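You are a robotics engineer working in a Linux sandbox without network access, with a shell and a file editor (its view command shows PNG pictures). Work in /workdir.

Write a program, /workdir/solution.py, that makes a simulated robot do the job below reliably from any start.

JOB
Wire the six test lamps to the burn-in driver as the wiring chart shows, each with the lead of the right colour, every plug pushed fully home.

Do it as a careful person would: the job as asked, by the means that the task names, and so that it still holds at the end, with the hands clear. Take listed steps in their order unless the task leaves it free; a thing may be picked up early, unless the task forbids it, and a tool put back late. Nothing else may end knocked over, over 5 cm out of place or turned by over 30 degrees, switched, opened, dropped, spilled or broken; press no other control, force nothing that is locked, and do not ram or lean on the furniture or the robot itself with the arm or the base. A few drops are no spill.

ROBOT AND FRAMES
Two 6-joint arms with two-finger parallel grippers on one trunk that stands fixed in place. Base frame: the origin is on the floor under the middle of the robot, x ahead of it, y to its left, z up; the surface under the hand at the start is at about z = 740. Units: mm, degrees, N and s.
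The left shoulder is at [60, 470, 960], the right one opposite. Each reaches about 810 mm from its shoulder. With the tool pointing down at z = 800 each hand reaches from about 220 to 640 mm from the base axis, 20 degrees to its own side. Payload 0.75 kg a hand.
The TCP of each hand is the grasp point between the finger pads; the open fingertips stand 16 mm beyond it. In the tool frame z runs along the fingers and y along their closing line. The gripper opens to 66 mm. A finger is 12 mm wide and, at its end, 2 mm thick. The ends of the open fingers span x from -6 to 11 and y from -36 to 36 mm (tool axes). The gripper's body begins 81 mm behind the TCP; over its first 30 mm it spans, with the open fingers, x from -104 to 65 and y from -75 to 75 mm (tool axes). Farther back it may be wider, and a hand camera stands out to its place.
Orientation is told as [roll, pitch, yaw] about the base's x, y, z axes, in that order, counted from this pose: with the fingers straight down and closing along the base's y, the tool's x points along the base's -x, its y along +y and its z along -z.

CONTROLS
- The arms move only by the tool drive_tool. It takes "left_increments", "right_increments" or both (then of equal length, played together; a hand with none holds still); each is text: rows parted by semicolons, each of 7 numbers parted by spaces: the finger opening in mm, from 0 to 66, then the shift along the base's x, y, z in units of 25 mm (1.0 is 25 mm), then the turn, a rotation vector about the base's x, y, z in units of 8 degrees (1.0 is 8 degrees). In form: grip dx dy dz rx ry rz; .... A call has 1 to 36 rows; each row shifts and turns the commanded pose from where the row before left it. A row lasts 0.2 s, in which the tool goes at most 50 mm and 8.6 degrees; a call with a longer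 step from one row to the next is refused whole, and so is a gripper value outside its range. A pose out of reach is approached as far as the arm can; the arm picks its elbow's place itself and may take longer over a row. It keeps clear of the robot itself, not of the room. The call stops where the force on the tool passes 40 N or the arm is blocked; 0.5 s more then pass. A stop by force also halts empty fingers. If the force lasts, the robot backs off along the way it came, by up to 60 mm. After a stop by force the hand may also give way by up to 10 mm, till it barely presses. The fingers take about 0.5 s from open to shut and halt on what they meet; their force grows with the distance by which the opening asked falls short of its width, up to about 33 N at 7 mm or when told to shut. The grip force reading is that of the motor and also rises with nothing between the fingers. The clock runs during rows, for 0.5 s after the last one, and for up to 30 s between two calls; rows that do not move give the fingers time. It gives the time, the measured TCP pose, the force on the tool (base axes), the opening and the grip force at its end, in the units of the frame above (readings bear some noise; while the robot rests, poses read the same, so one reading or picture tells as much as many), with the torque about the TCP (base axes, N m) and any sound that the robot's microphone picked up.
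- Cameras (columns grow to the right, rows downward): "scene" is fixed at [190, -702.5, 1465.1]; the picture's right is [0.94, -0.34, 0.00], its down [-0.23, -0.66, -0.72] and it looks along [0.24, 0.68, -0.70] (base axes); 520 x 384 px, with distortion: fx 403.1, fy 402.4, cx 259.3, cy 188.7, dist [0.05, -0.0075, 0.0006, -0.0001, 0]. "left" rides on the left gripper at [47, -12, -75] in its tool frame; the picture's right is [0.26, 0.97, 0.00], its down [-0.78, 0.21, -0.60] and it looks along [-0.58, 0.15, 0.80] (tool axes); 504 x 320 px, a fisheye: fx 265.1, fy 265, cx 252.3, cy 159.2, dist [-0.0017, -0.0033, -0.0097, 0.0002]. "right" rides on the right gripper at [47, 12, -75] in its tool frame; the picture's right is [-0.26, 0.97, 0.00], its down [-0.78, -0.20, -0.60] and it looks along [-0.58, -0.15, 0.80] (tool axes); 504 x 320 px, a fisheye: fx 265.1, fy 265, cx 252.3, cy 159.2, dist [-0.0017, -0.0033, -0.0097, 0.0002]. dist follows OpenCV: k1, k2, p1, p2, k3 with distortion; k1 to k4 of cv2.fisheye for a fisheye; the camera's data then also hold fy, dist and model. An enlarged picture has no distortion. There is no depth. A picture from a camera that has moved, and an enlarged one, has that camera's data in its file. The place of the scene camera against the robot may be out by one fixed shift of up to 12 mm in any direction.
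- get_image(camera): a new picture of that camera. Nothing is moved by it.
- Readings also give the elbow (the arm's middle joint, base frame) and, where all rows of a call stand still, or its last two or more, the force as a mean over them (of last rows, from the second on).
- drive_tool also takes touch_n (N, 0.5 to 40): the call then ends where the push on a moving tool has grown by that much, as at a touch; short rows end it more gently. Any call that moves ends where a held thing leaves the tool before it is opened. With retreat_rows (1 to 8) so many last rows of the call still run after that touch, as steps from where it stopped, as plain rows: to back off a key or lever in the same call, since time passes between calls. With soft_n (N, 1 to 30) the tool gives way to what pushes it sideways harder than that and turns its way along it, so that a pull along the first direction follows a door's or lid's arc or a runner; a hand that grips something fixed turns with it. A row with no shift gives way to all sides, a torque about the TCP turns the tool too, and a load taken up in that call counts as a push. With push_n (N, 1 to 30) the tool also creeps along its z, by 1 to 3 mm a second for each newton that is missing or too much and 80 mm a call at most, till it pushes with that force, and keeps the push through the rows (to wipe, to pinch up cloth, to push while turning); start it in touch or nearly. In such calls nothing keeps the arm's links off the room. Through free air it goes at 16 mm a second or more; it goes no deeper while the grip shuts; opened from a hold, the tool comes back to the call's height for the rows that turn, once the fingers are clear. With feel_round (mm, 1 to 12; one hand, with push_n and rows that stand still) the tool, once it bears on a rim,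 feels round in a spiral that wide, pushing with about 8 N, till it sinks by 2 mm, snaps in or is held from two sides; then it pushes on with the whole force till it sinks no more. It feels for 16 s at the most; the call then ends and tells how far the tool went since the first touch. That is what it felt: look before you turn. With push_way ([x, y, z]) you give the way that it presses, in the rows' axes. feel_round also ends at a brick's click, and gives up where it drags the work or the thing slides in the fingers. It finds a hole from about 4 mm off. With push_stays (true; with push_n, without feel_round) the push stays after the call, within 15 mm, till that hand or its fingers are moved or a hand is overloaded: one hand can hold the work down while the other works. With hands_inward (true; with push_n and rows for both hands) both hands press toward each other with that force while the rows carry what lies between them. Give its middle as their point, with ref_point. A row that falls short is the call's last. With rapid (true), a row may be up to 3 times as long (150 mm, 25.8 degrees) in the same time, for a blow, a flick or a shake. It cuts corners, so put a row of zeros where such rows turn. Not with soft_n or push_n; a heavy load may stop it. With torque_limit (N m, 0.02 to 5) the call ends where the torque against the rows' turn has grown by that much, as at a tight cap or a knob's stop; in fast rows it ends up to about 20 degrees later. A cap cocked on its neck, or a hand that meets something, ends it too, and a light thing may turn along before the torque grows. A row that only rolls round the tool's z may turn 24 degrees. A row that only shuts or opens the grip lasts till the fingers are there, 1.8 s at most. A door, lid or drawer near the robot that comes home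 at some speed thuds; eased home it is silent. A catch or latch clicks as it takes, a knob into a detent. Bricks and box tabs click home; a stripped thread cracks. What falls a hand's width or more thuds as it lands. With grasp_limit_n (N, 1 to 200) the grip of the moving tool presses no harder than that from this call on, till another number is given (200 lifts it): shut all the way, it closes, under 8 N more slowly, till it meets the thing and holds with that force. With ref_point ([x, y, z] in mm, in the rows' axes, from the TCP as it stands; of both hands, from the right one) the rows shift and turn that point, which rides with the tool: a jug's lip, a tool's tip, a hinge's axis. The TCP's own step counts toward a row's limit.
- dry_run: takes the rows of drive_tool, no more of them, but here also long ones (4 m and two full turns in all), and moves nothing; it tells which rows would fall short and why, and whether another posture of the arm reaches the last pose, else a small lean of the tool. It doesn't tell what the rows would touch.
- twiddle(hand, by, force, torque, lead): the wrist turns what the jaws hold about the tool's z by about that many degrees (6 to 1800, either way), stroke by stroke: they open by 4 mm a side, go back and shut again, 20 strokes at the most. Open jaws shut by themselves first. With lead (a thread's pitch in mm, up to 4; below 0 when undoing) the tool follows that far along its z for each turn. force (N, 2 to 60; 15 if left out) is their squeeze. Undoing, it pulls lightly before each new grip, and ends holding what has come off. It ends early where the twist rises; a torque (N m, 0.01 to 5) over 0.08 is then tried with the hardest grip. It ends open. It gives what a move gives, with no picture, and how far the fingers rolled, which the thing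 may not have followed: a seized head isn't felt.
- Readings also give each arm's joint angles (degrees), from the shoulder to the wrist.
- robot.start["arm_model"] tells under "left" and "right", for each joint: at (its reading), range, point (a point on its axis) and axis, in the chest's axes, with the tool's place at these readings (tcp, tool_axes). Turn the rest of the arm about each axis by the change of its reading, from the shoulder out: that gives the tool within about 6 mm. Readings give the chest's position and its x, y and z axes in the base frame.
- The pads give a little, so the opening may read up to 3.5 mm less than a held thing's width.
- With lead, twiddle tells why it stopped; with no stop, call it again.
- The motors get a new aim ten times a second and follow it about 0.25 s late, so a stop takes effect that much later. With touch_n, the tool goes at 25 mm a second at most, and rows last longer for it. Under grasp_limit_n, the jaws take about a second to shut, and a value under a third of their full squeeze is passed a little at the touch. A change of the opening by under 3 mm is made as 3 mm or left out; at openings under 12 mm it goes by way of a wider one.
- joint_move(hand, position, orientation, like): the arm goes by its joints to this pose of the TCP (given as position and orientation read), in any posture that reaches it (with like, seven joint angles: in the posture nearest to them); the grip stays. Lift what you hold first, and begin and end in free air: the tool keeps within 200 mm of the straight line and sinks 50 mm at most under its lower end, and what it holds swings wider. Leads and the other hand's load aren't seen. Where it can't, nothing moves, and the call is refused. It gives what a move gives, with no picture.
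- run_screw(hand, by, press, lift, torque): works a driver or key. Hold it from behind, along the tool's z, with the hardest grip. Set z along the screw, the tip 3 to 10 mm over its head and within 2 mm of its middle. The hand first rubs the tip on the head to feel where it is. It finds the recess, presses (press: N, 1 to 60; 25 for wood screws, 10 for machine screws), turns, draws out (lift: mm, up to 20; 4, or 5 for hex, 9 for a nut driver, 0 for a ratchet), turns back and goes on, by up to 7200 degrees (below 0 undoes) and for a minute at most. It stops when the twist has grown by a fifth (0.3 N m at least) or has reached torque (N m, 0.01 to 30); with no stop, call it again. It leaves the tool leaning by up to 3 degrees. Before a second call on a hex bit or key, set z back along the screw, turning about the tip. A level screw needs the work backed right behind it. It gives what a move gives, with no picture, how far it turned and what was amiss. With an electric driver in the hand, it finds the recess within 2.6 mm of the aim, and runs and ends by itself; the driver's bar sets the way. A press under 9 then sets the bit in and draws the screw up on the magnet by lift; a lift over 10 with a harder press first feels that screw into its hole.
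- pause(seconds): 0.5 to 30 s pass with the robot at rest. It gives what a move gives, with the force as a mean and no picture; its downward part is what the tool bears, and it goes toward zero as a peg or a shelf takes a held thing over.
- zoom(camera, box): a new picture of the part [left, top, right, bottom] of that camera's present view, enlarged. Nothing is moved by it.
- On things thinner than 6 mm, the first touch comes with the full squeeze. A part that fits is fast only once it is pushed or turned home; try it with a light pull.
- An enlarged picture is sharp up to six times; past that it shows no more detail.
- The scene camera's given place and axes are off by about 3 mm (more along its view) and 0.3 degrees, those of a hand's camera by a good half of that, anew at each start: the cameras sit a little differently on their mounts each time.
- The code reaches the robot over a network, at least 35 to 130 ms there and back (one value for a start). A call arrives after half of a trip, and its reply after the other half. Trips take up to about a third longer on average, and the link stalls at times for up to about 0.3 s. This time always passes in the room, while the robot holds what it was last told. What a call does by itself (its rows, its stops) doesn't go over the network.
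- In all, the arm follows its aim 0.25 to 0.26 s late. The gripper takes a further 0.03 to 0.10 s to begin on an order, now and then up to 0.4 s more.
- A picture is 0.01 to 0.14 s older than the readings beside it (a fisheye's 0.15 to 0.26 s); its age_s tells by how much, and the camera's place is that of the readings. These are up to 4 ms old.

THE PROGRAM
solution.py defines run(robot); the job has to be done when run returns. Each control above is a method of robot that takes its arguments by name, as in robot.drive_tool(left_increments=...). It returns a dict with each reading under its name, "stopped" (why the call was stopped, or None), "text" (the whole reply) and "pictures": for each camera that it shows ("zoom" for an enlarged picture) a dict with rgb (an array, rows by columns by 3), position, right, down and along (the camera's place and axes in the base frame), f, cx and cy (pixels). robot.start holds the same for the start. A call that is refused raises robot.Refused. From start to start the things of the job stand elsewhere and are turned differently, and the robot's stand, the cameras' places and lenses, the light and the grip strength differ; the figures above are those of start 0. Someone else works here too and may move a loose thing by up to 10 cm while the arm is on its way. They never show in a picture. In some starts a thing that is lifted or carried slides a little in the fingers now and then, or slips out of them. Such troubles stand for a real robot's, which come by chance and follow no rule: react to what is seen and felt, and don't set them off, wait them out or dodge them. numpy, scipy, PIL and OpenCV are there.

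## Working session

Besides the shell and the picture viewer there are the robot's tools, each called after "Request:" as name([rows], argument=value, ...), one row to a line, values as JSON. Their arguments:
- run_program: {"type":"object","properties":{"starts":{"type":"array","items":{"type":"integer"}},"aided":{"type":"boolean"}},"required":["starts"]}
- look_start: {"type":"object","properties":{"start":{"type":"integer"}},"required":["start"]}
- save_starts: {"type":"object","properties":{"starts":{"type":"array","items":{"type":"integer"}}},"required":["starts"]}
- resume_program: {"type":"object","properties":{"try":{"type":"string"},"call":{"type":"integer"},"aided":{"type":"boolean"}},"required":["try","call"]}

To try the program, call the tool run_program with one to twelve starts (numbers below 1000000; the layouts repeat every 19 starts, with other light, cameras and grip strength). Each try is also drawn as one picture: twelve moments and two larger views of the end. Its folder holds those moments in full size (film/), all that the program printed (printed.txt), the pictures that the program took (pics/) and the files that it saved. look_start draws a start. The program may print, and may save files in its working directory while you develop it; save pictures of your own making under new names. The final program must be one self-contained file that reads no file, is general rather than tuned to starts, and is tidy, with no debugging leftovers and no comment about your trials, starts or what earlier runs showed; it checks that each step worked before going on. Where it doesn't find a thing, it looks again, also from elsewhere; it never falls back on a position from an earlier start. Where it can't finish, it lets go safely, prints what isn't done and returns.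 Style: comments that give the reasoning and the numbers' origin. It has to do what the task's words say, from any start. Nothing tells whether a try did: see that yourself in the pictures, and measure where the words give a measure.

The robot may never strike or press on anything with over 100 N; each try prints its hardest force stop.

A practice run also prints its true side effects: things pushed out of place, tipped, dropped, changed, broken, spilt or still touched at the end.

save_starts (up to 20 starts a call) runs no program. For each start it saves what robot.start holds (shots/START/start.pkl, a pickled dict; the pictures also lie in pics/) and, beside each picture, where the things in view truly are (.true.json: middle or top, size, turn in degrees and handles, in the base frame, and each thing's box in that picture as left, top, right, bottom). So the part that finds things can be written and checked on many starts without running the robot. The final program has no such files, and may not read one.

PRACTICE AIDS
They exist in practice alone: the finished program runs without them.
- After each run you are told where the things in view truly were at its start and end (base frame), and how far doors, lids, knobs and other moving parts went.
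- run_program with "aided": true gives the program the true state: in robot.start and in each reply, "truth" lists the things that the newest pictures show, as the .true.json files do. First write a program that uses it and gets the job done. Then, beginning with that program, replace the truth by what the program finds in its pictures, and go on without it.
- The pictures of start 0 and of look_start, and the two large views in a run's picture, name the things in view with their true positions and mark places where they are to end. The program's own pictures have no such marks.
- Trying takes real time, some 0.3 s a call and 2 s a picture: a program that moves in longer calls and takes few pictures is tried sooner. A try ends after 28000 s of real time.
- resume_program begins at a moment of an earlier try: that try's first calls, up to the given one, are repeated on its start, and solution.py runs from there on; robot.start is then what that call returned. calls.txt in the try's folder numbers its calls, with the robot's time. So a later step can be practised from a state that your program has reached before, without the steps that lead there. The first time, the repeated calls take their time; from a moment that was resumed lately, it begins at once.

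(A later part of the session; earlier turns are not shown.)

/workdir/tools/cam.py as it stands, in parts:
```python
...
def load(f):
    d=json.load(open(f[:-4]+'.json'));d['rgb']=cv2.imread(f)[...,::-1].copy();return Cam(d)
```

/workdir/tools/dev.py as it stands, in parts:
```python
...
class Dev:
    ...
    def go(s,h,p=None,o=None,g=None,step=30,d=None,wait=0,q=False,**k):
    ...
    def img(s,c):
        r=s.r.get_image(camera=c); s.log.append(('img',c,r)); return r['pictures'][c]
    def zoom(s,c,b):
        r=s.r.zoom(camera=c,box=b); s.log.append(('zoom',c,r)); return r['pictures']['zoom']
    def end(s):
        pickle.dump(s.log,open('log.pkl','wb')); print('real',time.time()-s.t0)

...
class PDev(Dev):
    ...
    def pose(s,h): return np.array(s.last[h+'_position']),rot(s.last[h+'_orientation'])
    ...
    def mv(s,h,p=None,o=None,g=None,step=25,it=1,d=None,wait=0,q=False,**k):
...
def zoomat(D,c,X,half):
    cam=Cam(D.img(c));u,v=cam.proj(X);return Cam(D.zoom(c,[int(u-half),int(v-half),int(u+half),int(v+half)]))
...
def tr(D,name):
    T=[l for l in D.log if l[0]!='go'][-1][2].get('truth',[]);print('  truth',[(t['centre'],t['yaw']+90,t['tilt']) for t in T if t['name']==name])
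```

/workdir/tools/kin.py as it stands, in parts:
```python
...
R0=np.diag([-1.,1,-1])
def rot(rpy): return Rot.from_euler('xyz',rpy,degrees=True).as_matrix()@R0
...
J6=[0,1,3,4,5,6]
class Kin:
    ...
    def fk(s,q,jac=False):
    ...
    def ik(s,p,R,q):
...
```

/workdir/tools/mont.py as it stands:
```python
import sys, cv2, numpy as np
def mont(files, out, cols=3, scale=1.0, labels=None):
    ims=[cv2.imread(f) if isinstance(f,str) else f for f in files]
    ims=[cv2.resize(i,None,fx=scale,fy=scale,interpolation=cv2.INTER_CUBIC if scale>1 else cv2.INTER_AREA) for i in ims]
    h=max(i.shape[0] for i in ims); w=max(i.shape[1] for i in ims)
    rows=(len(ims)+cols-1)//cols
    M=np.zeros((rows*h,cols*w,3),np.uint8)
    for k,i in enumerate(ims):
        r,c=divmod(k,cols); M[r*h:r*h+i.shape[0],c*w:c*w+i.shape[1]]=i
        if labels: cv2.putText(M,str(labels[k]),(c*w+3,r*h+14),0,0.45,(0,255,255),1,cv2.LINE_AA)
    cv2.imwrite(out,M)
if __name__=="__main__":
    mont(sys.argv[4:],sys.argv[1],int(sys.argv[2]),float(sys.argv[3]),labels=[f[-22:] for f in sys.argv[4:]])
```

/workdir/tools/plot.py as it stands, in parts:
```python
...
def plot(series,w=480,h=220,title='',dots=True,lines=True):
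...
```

View /workdir/tmp/a.png

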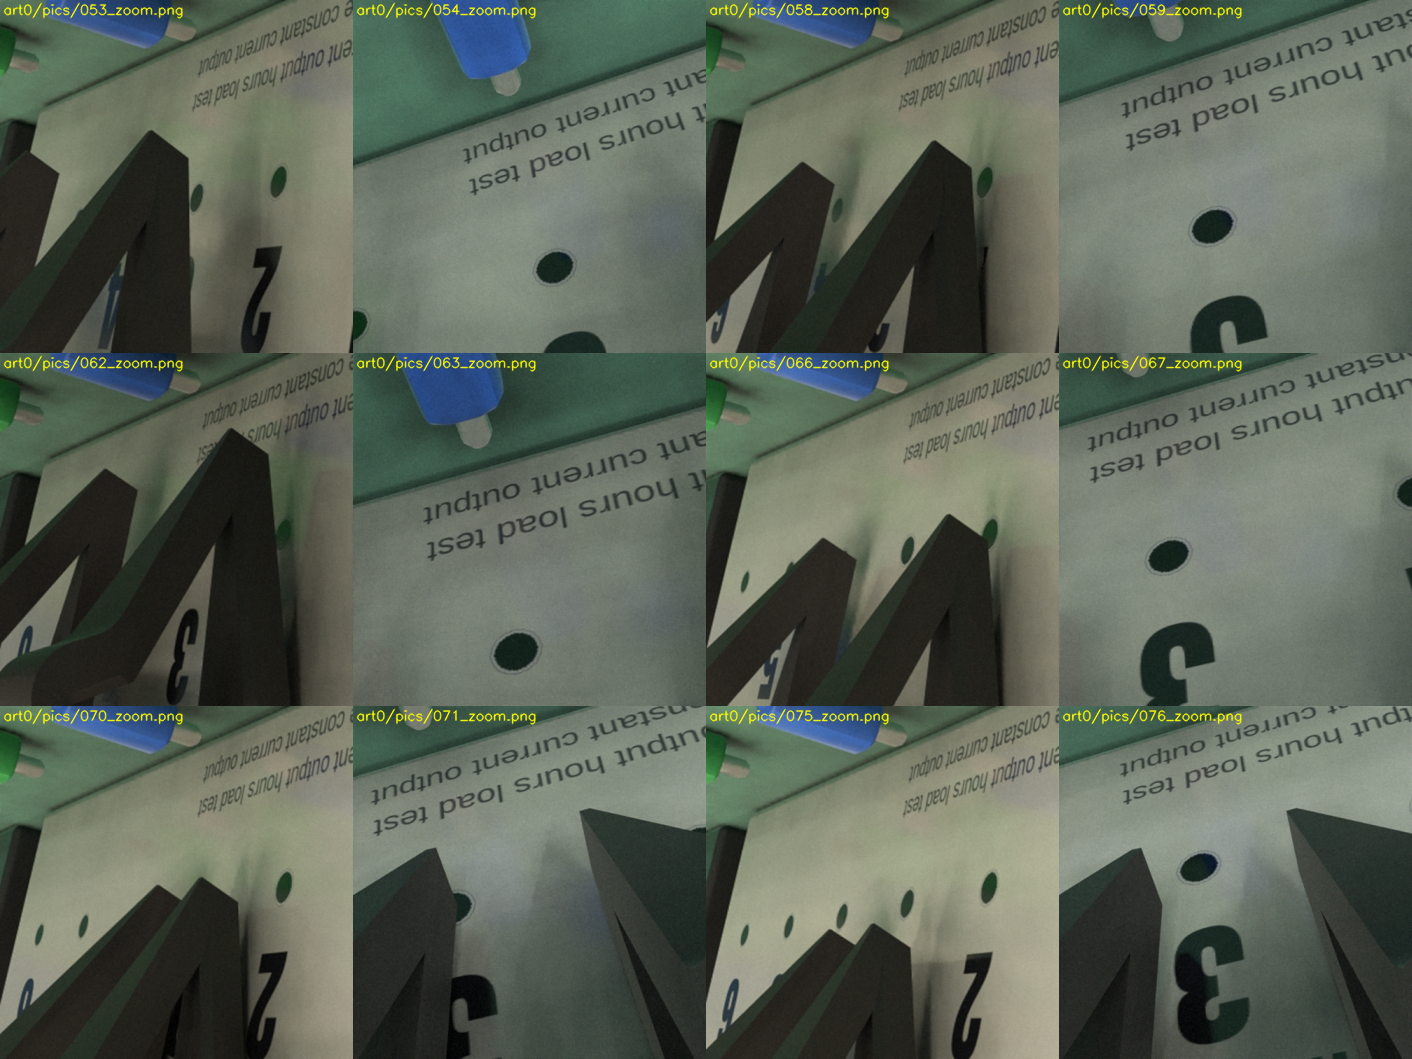

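```bash
cd /workdir; cat >> tools/dev.py <<'E'
def ori(pitch,roll,yaw): return Rot.from_euler('yxz',[-pitch,roll,yaw],degrees=True).as_matrix()@R0
def save(D,tag): pickle.dump((D.cmd,D.bias,D.side,D.g),open(f'state_{tag}.pkl','wb')); print('saved',tag,'at call',len(D.log))
def restore(robot,f,s=0):
    st=pickle.load(open(f'/workdir/shots/{s}/start.pkl','rb'));robot.start=robot.pause(seconds=.5)
    D=PDev(robot,None,st);D.cmd,D.bias,D.side,D.g=pickle.load(open(f,'rb'));return D
E
cat > solution.py <<'E'
import sys; sys.path.insert(0,'/workdir/tools')
from dev import *
def run(robot):
    D=PDev(robot);h='right'
    D.mv('left',[350,300,950],[0,0,0],q=1)
    o=ori(30,0,-2)
    X=np.array([467.98-6,-15.45,749.32]);H=np.array([531.61,-29.46,786.49])
    def look(): zoomat(D,'left',H+[-15,0,0],30);D.zoom(h,[200,60,310,190]);tr(D,'blue plug')
    D.mv('left',[440,170,800],[0,-35,-75],q=1)
    D.mv(h,X+[0,0,35],o,it=3,g=30,q=1)
    D.mv(h,X+[0,0,8],o,step=5)
    D.go(h,g=0,wait=3)
    D.mv(h,X+[0,0,40],o,step=10)
    pin=o.T@[29,0,-10];o=ori(30,20,-2)
    T=H-o@pin
    D.mv(h,T+[-22,0,0],o,step=10,it=2);look()
    D.mv(h,T+[-3,0,0],o,step=4);look();save(D,'a')
    D.go(h,wait=2,push_n=12,push_way=[1,0,0],feel_round=5);look()
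    D.go(h,wait=10,push_n=20,push_way=[1,0,0]);look()
    D.go(h,wait=10,push_n=28,push_way=[1,0,0]);look()
    D.go(h,wait=2,g=22);look()
    D.end()
E
```

```text
(no output)
```

Request:
run_program(starts=[0], aided=true)

```text
start 0: the program ran to its end; ended at 29 s after 33 calls; force stops 3, the hardest at 40 N; side effects: none; picture: runs/008_start0/film.png
truly, at the start (base frame, mm): red lead middle [332.0, 166.0, 745.0]; red plug middle [446.0, 146.0, 747.0], turned -117.0 degrees; red plug middle [445.0, 91.0, 747.0], turned -116.0 degrees; yellow lead middle [291.0, 231.0, 744.0]; yellow plug middle [430.0, 257.0, 747.0], turned -90.0 degrees; yellow plug middle [395.0, 195.0, 747.0], turned -84.0 degrees; blue lead middle [348.0, 21.0, 743.0]; blue plug middle [473.0, 45.0, 747.0], turned -93.0 degrees; blue plug middle [470.0, -15.0, 747.0], turned -93.0 degrees; white lead middle [271.0, -367.0, 743.0]; white plug middle [387.0, -314.0, 747.0], turned -79.0 degrees; white plug middle [398.0, -373.0, 747.0], turned -79.0 degrees; green lead middle [358.0, -130.0, 743.0]; green plug middle [483.0, -102.0, 747.0], turned -91.0 degrees; green plug middle [480.0, -163.0, 747.0], turned -92.0 degrees; black lead middle [276.0, -220.0, 760.0]
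truly, at the end (base frame, mm): red lead middle [332.0, 166.0, 745.0]; red plug middle [446.0, 146.0, 747.0], turned -117.0 degrees; red plug middle [445.0, 91.0, 747.0], turned -116.0 degrees; yellow lead middle [291.0, 231.0, 744.0]; yellow plug middle [430.0, 257.0, 747.0], turned -90.0 degrees; yellow plug middle [395.0, 195.0, 747.0], turned -84.0 degrees; blue lead middle [372.0, -1.0, 749.0]; blue plug middle [473.0, 45.0, 747.0], turned -93.0 degrees; blue plug middle [510.0, -27.0, 781.0], turned -93.0 degrees; white lead middle [271.0, -367.0, 743.0]; white plug middle [387.0, -314.0, 747.0], turned -79.0 degrees; white plug middle [398.0, -373.0, 747.0], turned -79.0 degrees; green lead middle [358.0, -130.0, 743.0]; green plug middle [483.0, -102.0, 747.0], turned -91.0 degrees; green plug middle [480.0, -163.0, 747.0], turned -92.0 degrees; black lead middle [276.0, -220.0, 760.0]
8.0] g 12.3 33.2 
MV r [480.49 -32.82 795.54] err [1.11 0.02 1.16] [22.9, -28.3, -13.2] F [10.0, 13.1, -8.5] g 12.3 33.3 
  truth [([473.0, 45.0, 747.0], -3.0, 90), ([490.0, -29.0, 786.0], -5.0, 90)]
MV r [499.49 -32.82 795.54] err [-0.69  1.22  0.86] [22.8, -28.2, -12.9] F [-14.7, -15.8, 5.2] g 12.3 33.3 
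  truth [([473.0, 45.0, 747.0], -3.0, 90), ([508.0, -28.0, 785.0], -5.0, 89)]
saved a at call 17
GO r [504.44 -29.62 797.02] [ 22.62 -27.92 -13.13] -> [503.1, -29.9, 793.1] [21.8, -26.9, -12.4] F [-0.1, 0.4, 1.7] g 12.3 32.4 stopped in row 3 (right hand): the force on the tool passed its limit at 40 N (the readings are from after the stop); the commanded pose is now the measured one 23.0
    ['the right tool went since the first touch: [1.0, 1.0, -2.5]', 'stops so far: 1, the hardest at 40 N', 'stopped in row 3 (right hand): the force on the tool passed its limit at 40 N (the readings are from after the stop); the commanded pose is now the measured one']
  truth [([473.0, 45.0, 747.0], -3.0, 90), ([511.0, -27.0, 783.0], -6.0, 96)]
GO r [504.44 -29.62 797.02] [ 22.62 -27.92 -13.13] -> [504.4, -28.7, 790.8] [21.0, -25.6, -12.3] F [11.0, 12.1, 0.2] g 12.3 33.2 stopped in row 4 (right hand): the force on the tool passed its limit at 40 N (the readings are from after the stop); the commanded pose is now the measured one 24.7
    ['stops so far: 2, the hardest at 40 N', 'stopped in row 4 (right hand): the force on the tool passed its limit at 40 N (the readings are from after the stop); the commanded pose is now the measured one']
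  truth [([473.0, 45.0, 747.0], -3.0, 90), ([511.0, -26.0, 781.0], -7.0, 100)]
GO r [504.44 -29.62 797.02] [ 22.62 -27.92 -13.13] -> [505.4, -27.9, 788.5] [20.3, -24.5, -12.2] F [11.6, 14.1, 1.0] g 12.3 33.5 stopped in row 4 (right hand): the force on the tool passed its limit at 40 N (the readings are from after the stop); the commanded pose is now the measured one 26.4
    ['stops so far: 3, the hardest at 40 N', 'stopped in row 4 (right hand): the force on the tool passed its limit at 40 N (the readings are from after the stop); the commanded pose is now the measured one']
  truth [([473.0, 45.0, 747.0], -3.0, 90), ([511.0, -25.0, 780.0], -7.0, 105)]
GO r [504.44 -29.62 797.02] [ 22.62 -27.92 -13.13] -> [505.3, -28.7, 786.7] [20.3, -24.7, -12.3] F [12.0, 13.3, -3.3] g 22.5 0.1 None 28.2
    ['stops so far: 3, the hardest at 40 N']
  truth [([473.0, 45.0, 747.0], -3.0, 90), ([510.0, -27.0, 781.0], -3.0, 99)]
real 46.56711935997009
```

```bash
cd /workdir; python3 tools/mont.py tmp/a.png 4 0.6 $(ls runs/008*/pics/*zoom.png | tail -12)
```

```text
(no output)
```

View /workdir/tmp/a.png

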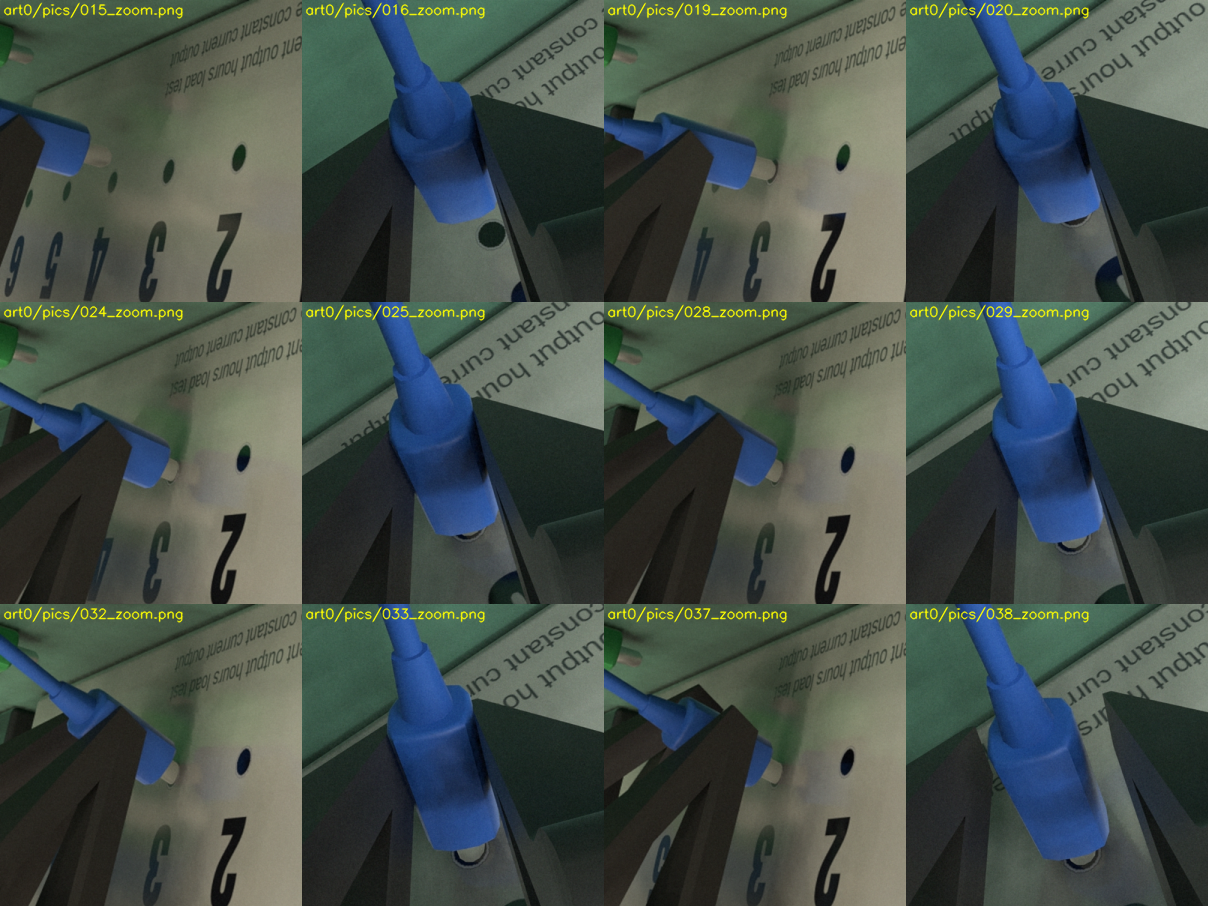

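```bash
cd /workdir; python3 - <<'E'
import sys,pickle,re; sys.path.insert(0,'tools')
from kin import *; from plot import *; from mont import mont
np.set_printoptions(precision=2,suppress=True,linewidth=200)
st=pickle.load(open('shots/0/start.pkl','rb'))
K=Kin(st,'right')
def ana(f):
    log=[r for r in pickle.load(open(f,'rb')) if r[0]=='go' and r[1]=='right']
    QC=[];QM=[];T=[];T2=[];M=[];QR=[]
    for _,h,p,R,r in log:
        q=np.array(r[h+'_joint angles'])[J6];QR.append(q)
        QM.append(K.ik(np.array(r[h+'_position']),rot(r[h+'_orientation']),q)); QC.append(K.ik(p,R,q))
        pp,RR,J=K.fk(q,True);F=np.array(r[h+'_contact_force'])
        T.append(J.T@np.r_[F/1000,np.cross(-.2*RR[:,2],F)]);T2.append(J[3:].T@np.array(r[h+'_moment']))
    return map(np.array,(QC,QM,T,T2,QR))
QC,QM,T,T2,QR=ana('runs/003_start0/log.pkl')
E=(QC-QR)[1:];T=T[1:];T2=T2[1:]
ims=[]
for j in range(3): ims+=[plot([(E[:,j],T[:,j])],h=200,title=f'tau vs err {j}',lines=False),plot([T[:,j]],h=200,title='tau'),plot([(E[:,j+3],T2[:,j+3])],h=200,title=f'moment vs err {j+3}',lines=False)]
mont(ims,'tmp/a.png',3)
QC,QM,T,T2,QR=ana('runs/008_start0/log.pkl')
print(np.c_[QR,QC-QR,T[:,:3]])
E
```

```text
[[ 56.5   54.    62.2  -32.8   52.    76.     0.25   1.28  -2.8    0.17   1.11   0.2   -0.32  -1.87   2.12]
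 [ 56.6   54.2   61.7  -32.9   52.1   76.6    0.22   1.22  -2.79   0.7    1.73  -0.41  -0.91  -2.37   2.09]
 [ 56.6   54.3   61.5  -32.9   52.3   76.6   -0.15   1.12  -2.81   0.95   1.76  -1.3   -0.37  -2.18   1.49]
 [ 56.5   57.1   60.7  -33.7   50.6   77.8   -0.06   1.27  -2.48   0.57   0.95  -0.62   0.55  -3.22   1.4 ]
 [ 56.5   57.1   60.7  -33.9   50.3   77.9   -0.06   1.27  -2.48   0.77   1.25  -0.72   0.47  -2.81   0.16]
 [ 56.5   53.7   61.7  -32.4   52.8   75.8   -0.06  -1.34  -1.92   0.89   1.9   -1.25   0.8    4.3   -1.11]
 [ 50.2   45.    80.1  -31.9   24.9   83.5   -0.22  -1.84  -0.75   1.43   0.53  -1.39   0.01   3.95  -1.76]
 [ 50.1   44.5   80.8  -31.7   24.2   83.    -0.17  -1.65  -0.87   1.67   0.7   -1.83   0.36   4.21  -0.77]
 [ 48.6   46.6   76.7  -27.6   25.4   77.5   -0.29   0.86  -2.15   1.81   1.24  -1.87   0.3   -2.61   2.25]
 [ 48.2   47.9   73.9  -23.2   27.5   72.9    0.11  -0.44   0.65  -2.59  -0.86   2.73   0.18  -0.88  -0.47]
 [ 48.    48.9   71.8  -20.5   29.6   70.6    0.31  -1.44   2.75  -5.29  -2.96   5.03  -0.04  -0.11  -2.55]
 [ 47.8   49.8   69.9  -18.1   31.4   68.6    0.51  -2.34   4.65  -7.69  -4.76   7.03   0.46  -0.53  -2.97]
 [ 47.8   49.8   70.4  -18.8   30.9   69.2    0.51  -2.34   4.15  -6.99  -4.26   6.43   0.02   1.69  -1.85]]
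```

View /workdir/tmp/a.png

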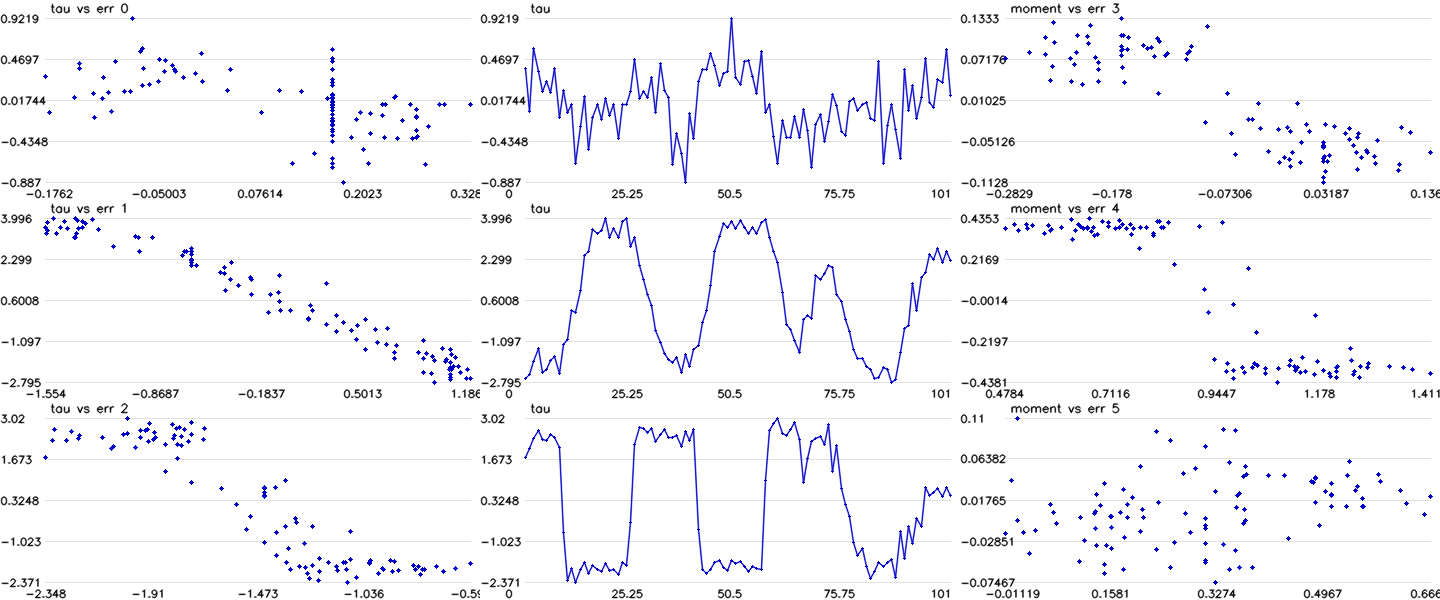

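```bash
cd /workdir; cat > solution.py <<'E'
import sys; sys.path.insert(0,'/workdir/tools')
from dev import *
def run(robot):
    D=Dev(robot);rng=np.random.default_rng(1)
    for h,sg in (('right',-1),('left',1)):
        P=np.array([430,sg*160,850.]);K=Kin(robot.start,h)
        D.go(h,P,[0,-20,0],q=1,wait=3)
        q0=K.ik(P,rot([0,-20,0]),np.array(D.last[h+'_joint angles'])[J6])
        for i in range(60):
            p,R=K.fk(q0+np.array([1,3,1.5,1,1,1])*np.sin(i*2*np.pi/np.array([17,29,23,13,19,15])))
            D.go(h,p,R,q=1,wait=3)
        for i in range(30):
            p,R=K.fk(q0+rng.uniform(-5,5,6))
            D.go(h,p,R,q=1,wait=3)
        for i in range(30):
            p,R=K.fk(q0+rng.uniform(-1,1,6)*[10,10,10,25,25,25]+[-10,-15,-5,0,20,0])
            D.go(h,p,R,q=1,wait=3)
        D.go(h,[350,sg*350,950],[0,0,0],q=1)
    D.end()
E
cat > tools/an1.py <<'E'
import sys,pickle,re; sys.path.insert(0,'tools')
from kin import *; from plot import *; from mont import mont
np.set_printoptions(precision=2,suppress=True,linewidth=200)
st=pickle.load(open('shots/0/start.pkl','rb'))
h=sys.argv[2];K=Kin(st,h)
log=[r for r in pickle.load(open(sys.argv[1],'rb')) if r[0]=='go' and r[1]==h]
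QC=[];QM=[];T=[];E=[];QR=[]
for _,h,p,R,r in log:
    q=np.array(r[h+'_joint angles'])[J6];QR.append(q)
    QM.append(K.ik(np.array(r[h+'_position']),rot(r[h+'_orientation']),q)); QC.append(K.ik(p,R,q))
    pp,RR,J=K.fk(q,True);F=np.array(r[h+'_contact_force'])
    T.append(np.r_[(J.T@np.r_[F/1000,np.cross(-.2*RR[:,2],F)])[:3],(J[3:].T@np.array(r[h+'_moment']))[3:]])
QC,QM,T,QR=map(np.array,(QC,QM,T,QR));E=QC-QM
print((QM-QR).std(0))
ims=[]
for j in range(6): ims+=[plot([E[:,j]],w=700,h=150,title=f'err {j}'),plot([(E[a:b,j],T[a:b,j]) for a,b in ((0,61),(61,91),(91,122))],w=700,h=150,title=f'tau vs err {j}',lines=False)]
mont(ims,'tmp/a.png',2)
E
```

```text
(no output)
```

Request:
run_program(starts=[0], aided=true)

```text
start 0: the program ran to its end; ended at 439 s after 244 calls; force stops 0; side effects: none; picture: runs/009_start0/film.png
truly, at the start (base frame, mm): red lead middle [332.0, 166.0, 745.0]; red plug middle [446.0, 146.0, 747.0], turned -117.0 degrees; red plug middle [445.0, 91.0, 747.0], turned -116.0 degrees; yellow lead middle [291.0, 231.0, 744.0]; yellow plug middle [430.0, 257.0, 747.0], turned -90.0 degrees; yellow plug middle [395.0, 195.0, 747.0], turned -84.0 degrees; blue lead middle [348.0, 21.0, 743.0]; blue plug middle [473.0, 45.0, 747.0], turned -93.0 degrees; blue plug middle [470.0, -15.0, 747.0], turned -93.0 degrees; white lead middle [271.0, -367.0, 743.0]; white plug middle [387.0, -314.0, 747.0], turned -79.0 degrees; white plug middle [398.0, -373.0, 747.0], turned -79.0 degrees; green lead middle [358.0, -130.0, 743.0]; green plug middle [483.0, -102.0, 747.0], turned -91.0 degrees; green plug middle [480.0, -163.0, 747.0], turned -92.0 degrees; black lead middle [276.0, -220.0, 760.0]
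truly, at the end (base frame, mm): red lead middle [332.0, 166.0, 745.0]; red plug middle [446.0, 146.0, 747.0], turned -117.0 degrees; red plug middle [445.0, 91.0, 747.0], turned -116.0 degrees; yellow lead middle [291.0, 231.0, 744.0]; yellow plug middle [430.0, 257.0, 747.0], turned -90.0 degrees; yellow plug middle [395.0, 195.0, 747.0], turned -84.0 degrees; blue lead middle [348.0, 21.0, 743.0]; blue plug middle [473.0, 45.0, 747.0], turned -93.0 degrees; blue plug middle [470.0, -15.0, 747.0], turned -93.0 degrees; white lead middle [271.0, -367.0, 743.0]; white plug middle [387.0, -314.0, 747.0], turned -79.0 degrees; white plug middle [398.0, -373.0, 747.0], turned -79.0 degrees; green lead middle [358.0, -130.0, 743.0]; green plug middle [483.0, -102.0, 747.0], turned -91.0 degrees; green plug middle [480.0, -163.0, 747.0], turned -92.0 degrees; black lead middle [276.0, -220.0, 760.0]
real 246.11854028701782
```

```bash
cd /workdir; python3 tools/an1.py runs/009*/log.pkl right
```

```text
[0.04 0.04 0.04 0.06 0.06 0.07]
```

View /workdir/tmp/a.png

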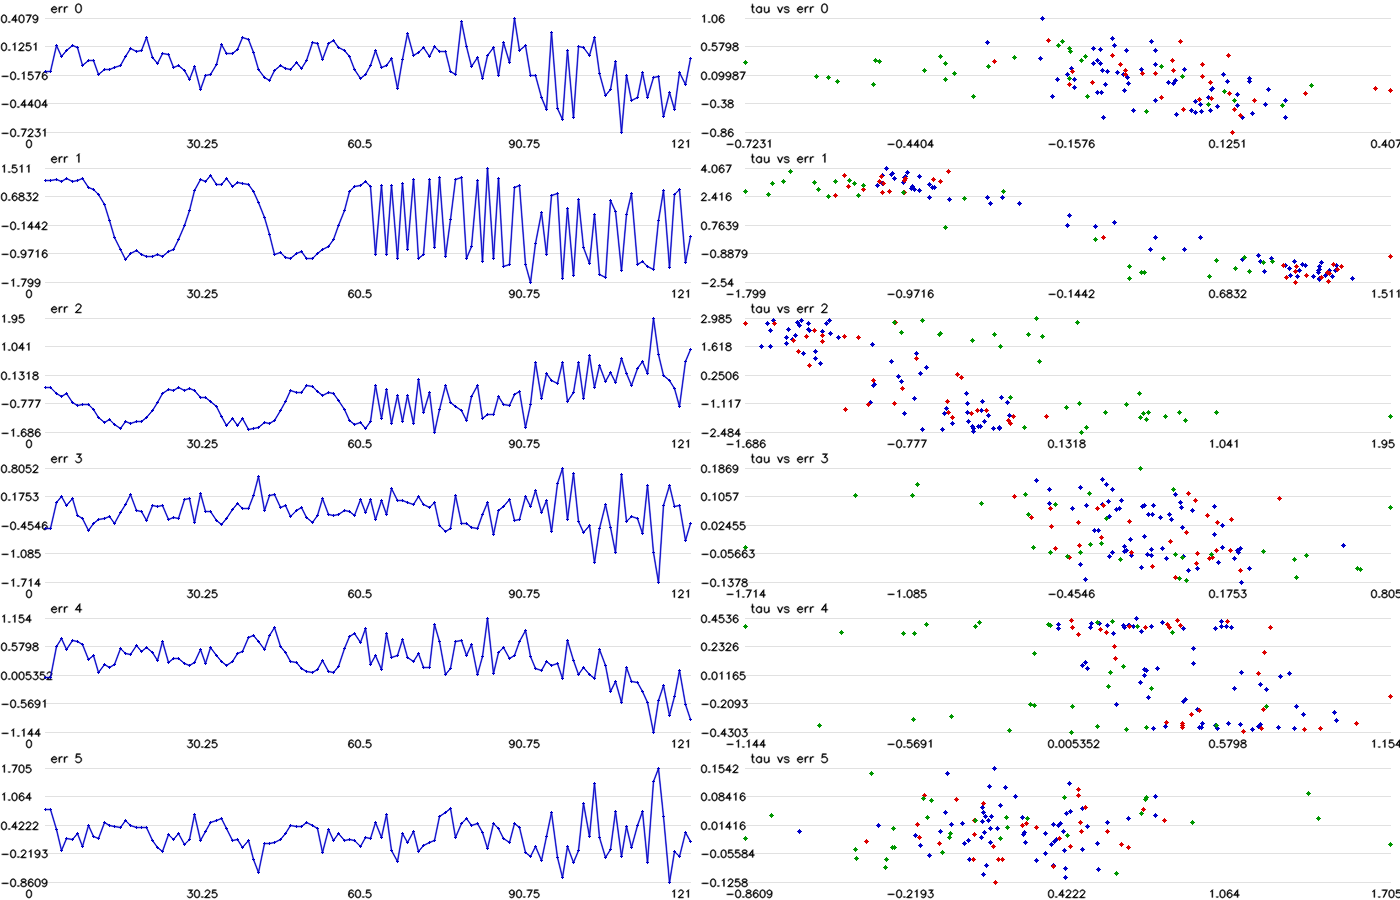

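```bash
cd /workdir; cat > tools/an2.py <<'E'
exec(open('tools/an1.py').read().split('ims=[]')[0])
from scipy.optimize import least_squares
def sides(w):
    q=QC[0]-w*np.sign(QC[0]-K.q0);S=[]
    for c in QC:
        q=np.clip(q,c-w,c+w);S.append(c-q)
    return np.array(S)
def res(w):
    S=sides(w);out=[]
    for (_,h,p,R,r),qm,s in zip(log,QM,S):
        pp,RR=K.fk(qm+s);out.append(np.r_[pp-p,Rot.from_matrix(RR@R.T).as_rotvec(degrees=True)])
    return np.array(out)
f=lambda w:(np.diff(res(w)[:91],axis=0)*[1,1,1,4,4,4]).ravel()
w=least_squares(f,[.17,1.1,.6,.13,.25,.22],diff_step=1e-2,max_nfev=8).x;print(w)
r=res(w);print(r[:61].std(0),np.diff(r[:61],axis=0).std(0)/1.41,np.diff(r[61:91],axis=0).std(0)/1.41,np.diff(r[91:],axis=0).std(0)/1.41)
mont([plot(list(r[:,:3].T),w=700,h=250),plot(list(r[:,3:].T),w=700,h=250)],f'tmp/a_{h}.png',2)
E
python3 tools/an2.py runs/009*/log.pkl right;python3 tools/an2.py runs/009*/log.pkl left; python3 tools/mont.py tmp/a.png 1 1 tmp/a_right.png tmp/a_left.png
```

```text
[0.04 0.04 0.04 0.06 0.06 0.07]
[0.12 1.05 0.43 0.05 0.28 0.1 ]
[0.73 0.86 1.05 0.15 0.18 0.15] [0.47 0.48 0.64 0.12 0.14 0.11] [0.93 1.26 1.41 0.14 0.19 0.15] [1.25 1.29 3.89 0.44 0.45 0.27]
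[0.04 0.04 0.05 0.05 0.05 0.07]
[0.19 1.08 0.46 0.11 0.21 0.07]
[0.62 0.97 0.75 0.15 0.12 0.14] [0.37 0.5  0.56 0.12 0.11 0.12] [0.71 0.98 1.06 0.15 0.12 0.16] [1.87 1.65 3.1  0.3  0.35 0.28]
```

View /workdir/tmp/a.png

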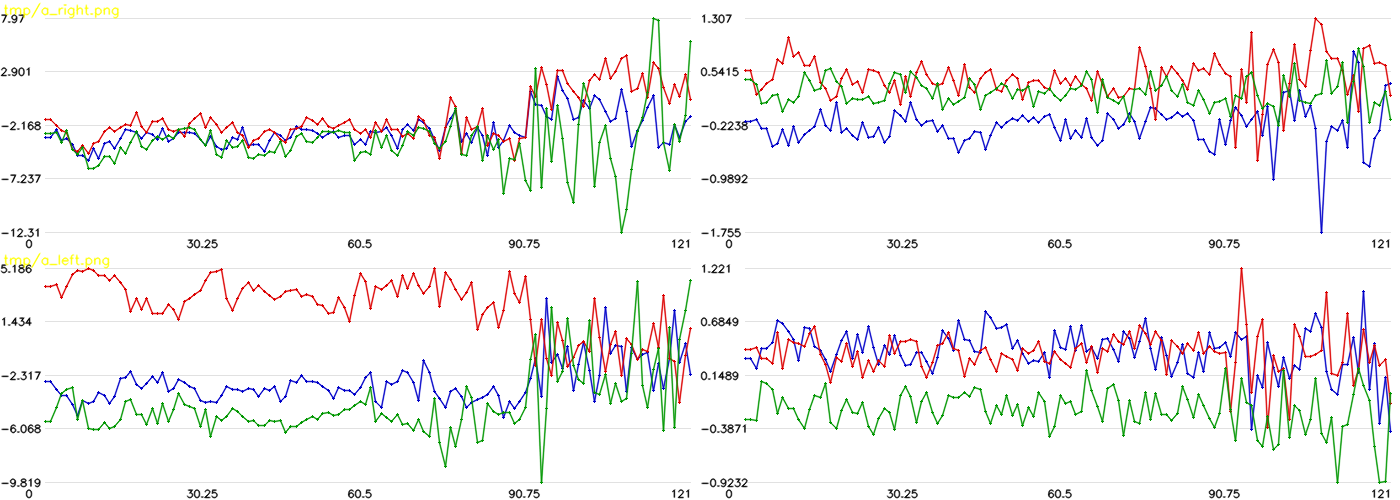

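```bash
cd /workdir; cat > solution.py <<'E'
import sys; sys.path.insert(0,'/workdir/tools')
from dev import *
def run(robot):
    D=restore(robot,'/workdir/runs/008_start0/state_a.pkl');h='right'
    H=np.array([531.61,-29.46,786.49])
    def look(): zoomat(D,'left',H+[-15,0,0],30);D.img(h);tr(D,'blue plug')
    p0,Ra=D.pose(h);look()
    for i in range(14):
        p,R=D.pose(h);e=(p0-p)*[0,1,1]
        r=D.go(h,d=e+[1.5,0,.5],o=Ra@R.T@D.cmd[h][1],wait=2);look()
        if r['stopped']:break
    D.end()
E
```

```text
(no output)
```

Request:
resume_program(try="008_start0", call=17, aided=true)

```text
start 0: the program ran to its end; ended at 44 s after 60 calls; force stops 0; side effects: bi blue lead b is still touched; picture: runs/010_start0/film.png
truly, at the start (base frame, mm): red lead middle [332.0, 166.0, 745.0]; red plug middle [446.0, 146.0, 747.0], turned -117.0 degrees; red plug middle [445.0, 91.0, 747.0], turned -116.0 degrees; yellow lead middle [291.0, 231.0, 744.0]; yellow plug middle [430.0, 257.0, 747.0], turned -90.0 degrees; yellow plug middle [395.0, 195.0, 747.0], turned -84.0 degrees; blue lead middle [348.0, 21.0, 743.0]; blue plug middle [473.0, 45.0, 747.0], turned -93.0 degrees; blue plug middle [470.0, -15.0, 747.0], turned -93.0 degrees; white lead middle [271.0, -367.0, 743.0]; white plug middle [387.0, -314.0, 747.0], turned -79.0 degrees; white plug middle [398.0, -373.0, 747.0], turned -79.0 degrees; green lead middle [358.0, -130.0, 743.0]; green plug middle [483.0, -102.0, 747.0], turned -91.0 degrees; green plug middle [480.0, -163.0, 747.0], turned -92.0 degrees; black lead middle [276.0, -220.0, 760.0]
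truly, at the end (base frame, mm): red lead middle [332.0, 166.0, 745.0]; red plug middle [446.0, 146.0, 747.0], turned -117.0 degrees; red plug middle [445.0, 91.0, 747.0], turned -116.0 degrees; yellow lead middle [291.0, 231.0, 744.0]; yellow plug middle [430.0, 257.0, 747.0], turned -90.0 degrees; yellow plug middle [395.0, 195.0, 747.0], turned -84.0 degrees; blue lead middle [372.0, -1.0, 752.0]; blue plug middle [473.0, 45.0, 747.0], turned -93.0 degrees; blue plug middle [511.0, -28.0, 784.0], turned -95.0 degrees; white lead middle [271.0, -367.0, 743.0]; white plug middle [387.0, -314.0, 747.0], turned -79.0 degrees; white plug middle [398.0, -373.0, 747.0], turned -79.0 degrees; green lead middle [358.0, -130.0, 743.0]; green plug middle [483.0, -102.0, 747.0], turned -91.0 degrees; green plug middle [480.0, -163.0, 747.0], turned -92.0 degrees; black lead middle [276.0, -220.0, 760.0]
[([473.0, 45.0, 747.0], -3.0, 90), ([509.0, -28.0, 785.0], -5.0, 89)]
GO r [510.44 -29.52 798.72] [ 23.33 -28.42 -13.33] -> [501.7, -31.4, 796.1] [22.8, -27.8, -13.4] F [-12.2, -7.5, 5.8] g 12.3 32.7 None 27.4
  truth [([473.0, 45.0, 747.0], -3.0, 90), ([510.0, -28.0, 785.0], -5.0, 89)]
GO r [511.94 -29.52 799.22] [ 23.32 -28.72 -12.93] -> [501.9, -31.0, 795.2] [22.5, -28.1, -12.5] F [-18.6, -14.5, 8.4] g 12.3 32.8 None 29.0
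  truth [([473.0, 45.0, 747.0], -3.0, 90), ([510.0, -28.0, 784.0], -5.0, 91)]
GO r [513.44 -29.92 800.62] [ 23.63 -28.71 -13.43] -> [502.0, -31.0, 795.1] [22.6, -28.0, -12.6] F [-20.5, -16.3, 8.4] g 12.3 33.1 None 30.6
  truth [([473.0, 45.0, 747.0], -3.0, 90), ([510.0, -28.0, 784.0], -5.0, 91)]
GO r [514.94 -30.32 802.12] [ 23.83 -28.81 -13.84] -> [502.2, -30.6, 795.0] [23.1, -28.0, -13.6] F [-11.0, -4.3, 6.9] g 12.3 33.0 None 32.2
  truth [([473.0, 45.0, 747.0], -3.0, 90), ([511.0, -28.0, 784.0], -6.0, 91)]
GO r [516.44 -31.12 803.72] [ 23.53 -28.91 -13.23] -> [502.4, -31.0, 794.7] [22.5, -28.1, -12.2] F [-21.2, -16.2, 5.9] g 12.3 33.1 None 33.8
  truth [([473.0, 45.0, 747.0], -3.0, 90), ([511.0, -28.0, 784.0], -4.0, 92)]
GO r [517.94 -31.52 805.62] [ 23.83 -28.91 -14.04] -> [502.4, -30.7, 794.8] [22.9, -28.0, -13.1] F [-20.7, -15.7, 3.5] g 12.3 32.9 None 35.4
  truth [([473.0, 45.0, 747.0], -3.0, 90), ([511.0, -28.0, 784.0], -5.0, 92)]
GO r [519.44 -32.22 807.42] [ 23.73 -29.01 -13.94] -> [502.4, -30.7, 794.8] [22.8, -27.9, -13.0] F [-20.9, -15.2, 2.6] g 12.3 33.2 None 37.0
  truth [([473.0, 45.0, 747.0], -3.0, 90), ([511.0, -28.0, 784.0], -5.0, 92)]
GO r [520.94 -32.92 809.22] [ 23.73 -29.21 -13.94] -> [502.4, -30.8, 794.9] [22.6, -27.8, -12.8] F [-25.5, -20.4, 1.2] g 12.3 32.7 None 38.6
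  truth [([473.0, 45.0, 747.0], -3.0, 90), ([511.0, -28.0, 784.0], -5.0, 92)]
GO r [522.44 -33.52 810.92] [ 23.94 -29.51 -14.15] -> [502.5, -30.9, 794.8] [22.5, -27.8, -12.8] F [-26.6, -20.0, 1.9] g 12.3 32.7 None 40.2
  truth [([473.0, 45.0, 747.0], -3.0, 90), ([511.0, -28.0, 784.0], -5.0, 92)]
GO r [523.94 -34.02 812.72] [ 24.26 -29.8  -14.36] -> [502.6, -30.8, 794.8] [22.6, -27.9, -13.0] F [-13.1, -1.5, 1.1] g 12.3 33.3 None 41.8
  truth [([473.0, 45.0, 747.0], -3.0, 90), ([511.0, -28.0, 784.0], -5.0, 92)]
GO r [525.44 -34.62 814.52] [ 24.47 -29.99 -14.37] -> [502.7, -30.8, 794.8] [22.4, -28.0, -12.7] F [-22.3, -11.6, 0.2] g 12.3 33.3 None 43.4
  truth [([473.0, 45.0, 747.0], -3.0, 90), ([511.0, -28.0, 784.0], -5.0, 92)]
real 54.304606914520264
```

```bash
cd /workdir; cat > tools/an3.py <<'E'
exec(open('tools/an1.py').read().split('ims=[]')[0])
for (_,h,p,R,r),e,q in zip(log,E,QM):
    pp,RR,J=K.fk(q,True);F=np.array(r[h+'_contact_force']);M=np.array(r[h+'_moment'])
    print(pp,e,F,M,J.T@np.r_[F/1000,M])
print(q,J[0]/1000)
E
python3 tools/an3.py runs/010*/log.pkl right;  python3 tools/mont.py tmp/a.png 3 0.8 $(ls runs/010*/pics/*zoom.png | sed -n '1p;4p;$p')
```

```text
[0.04 0.04 0.06 0.1  0.07 0.1 ]
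[499.7 -31.4 796.1] [-0.34  0.86 -2.12  1.36  1.18 -1.53] [-15.6 -17.6   4.7] [ 0.29 -0.19  0.1 ] [-0.8   0.6   5.64  0.34  2.99  0.02]
[500.1 -31.6 796.3] [-0.42  0.93 -2.24  1.28  1.02 -1.48] [-17.3 -17.8   5.2] [ 0.25 -0.18  0.13] [-0.12  0.53  5.9   0.4   3.09 -0.03]
[501.  -31.3 796.2] [-0.48  0.8  -1.86  0.73  0.31 -1.11] [-20.1 -20.4   6.4] [ 0.28 -0.22  0.06] [-0.12  0.36  6.63  0.5   3.58  0.04]
[501.7 -31.4 796.1] [-0.55  0.77 -1.81  0.6   0.05 -1.49] [-12.2  -7.5   5.8] [-0.4   0.29 -0.34] [ 1.7  -0.86  2.85  0.57  1.94  0.16]
[501.9 -31.  795.2] [-0.65  0.69 -1.87  0.53  0.04 -1.12] [-18.6 -14.5   8.4] [-0.48  0.11 -0.29] [ 1.47 -0.97  4.94  0.5   3.19  0.03]
[502.  -31.  795.1] [-0.73  0.62 -1.97  0.26  0.1  -0.69] [-20.5 -16.3   8.4] [-0.47  0.11 -0.32] [ 1.47 -0.54  5.78  0.59  3.59  0.06]
[502.2 -30.6 795. ] [-0.93  0.51 -2.15  0.97  0.33 -2.08] [-11.   -4.3   6.9] [-0.39  0.39 -0.33] [ 2.6  -2.01  1.48  0.62  1.24  0.18]
[502.4 -31.  794.7] [-0.96  0.41 -2.3   0.59  0.54 -1.15] [-21.2 -16.2   5.9] [-0.1  -0.04 -0.12] [2.02 0.71 6.44 0.72 3.39 0.04]
[502.4 -30.7 794.8] [-1.11  0.32 -2.51  0.84  0.8  -1.67] [-20.7 -15.7   3.5] [0.33 0.07 0.05] [2.2  1.83 6.82 1.01 3.1  0.15]
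[502.4 -30.7 794.8] [-1.22  0.2  -2.6   0.73  0.9  -1.79] [-20.9 -15.2   2.6] [ 0.24 -0.1   0.1 ] [2.55 2.31 7.02 0.89 3.1  0.01]
[502.4 -30.8 794.9] [-1.31  0.06 -2.54  0.2   0.74 -1.35] [-25.5 -20.4   1.2] [ 0.23 -0.05  0.13] [ 2.3   4.36  9.82  1.08  4.39 -0.  ]
[502.5 -30.9 794.8] [-1.41 -0.12 -2.4  -0.29  0.44 -0.95] [-26.6 -20.    1.9] [0.34 0.08 0.09] [2.92 4.01 9.71 1.32 4.29 0.12]
[502.6 -30.8 794.8] [-1.56 -0.29 -2.31 -0.32  0.22 -1.14] [-13.1  -1.5   1.1] [-0.29  0.59 -0.27] [4.82 1.55 3.4  1.22 1.37 0.24]
[502.7 -30.8 794.8] [-1.73 -0.48 -2.18 -0.36 -0.1  -1.04] [-22.3 -11.6   0.2] [-0.14  0.18 -0.07] [4.59 3.98 7.78 1.27 3.27 0.04]
[ 48.35  47.36  75.22 -26.19  26.18  75.76] [-0.44 -0.11 -0.22 -0.07 -0.05 -0.  ]
```

View /workdir/tmp/a.png

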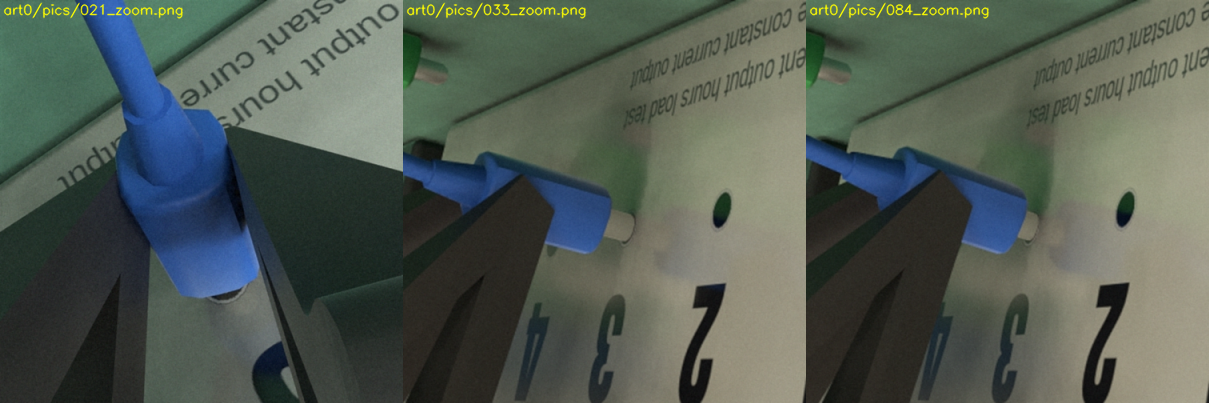

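```bash
cd /workdir; cat > solution.py <<'E'
import sys; sys.path.insert(0,'/workdir/tools')
from dev import *
KS=np.array([3.3,2.4,4.5,.8,1.2,.5])
def run(robot):
    D=restore(robot,'/workdir/runs/008_start0/state_a.pkl');h='right';K=D.K[h]
    H=np.array([531.61,-29.46,786.49])
    def look(): zoomat(D,'left',H+[-15,0,0],30);tr(D,'blue plug')
    p0,Ra=D.pose(h);q0=D.q(h);off=K.ik(*D.cmd[h],q0)-q0
    for F in (4,8,11,14,17,20,23,26):
        p,R=D.pose(h);q=K.ik(p0+[p[0]-p0[0],0,0],Ra,q0);J=K.fk(q,True)[2]
        r=D.go(h,*K.fk(q+off+J[0]/1000*F/KS),wait=2,step=4);look()
        if r['stopped']:break
    D.end()
E
```

```text
(no output)
```

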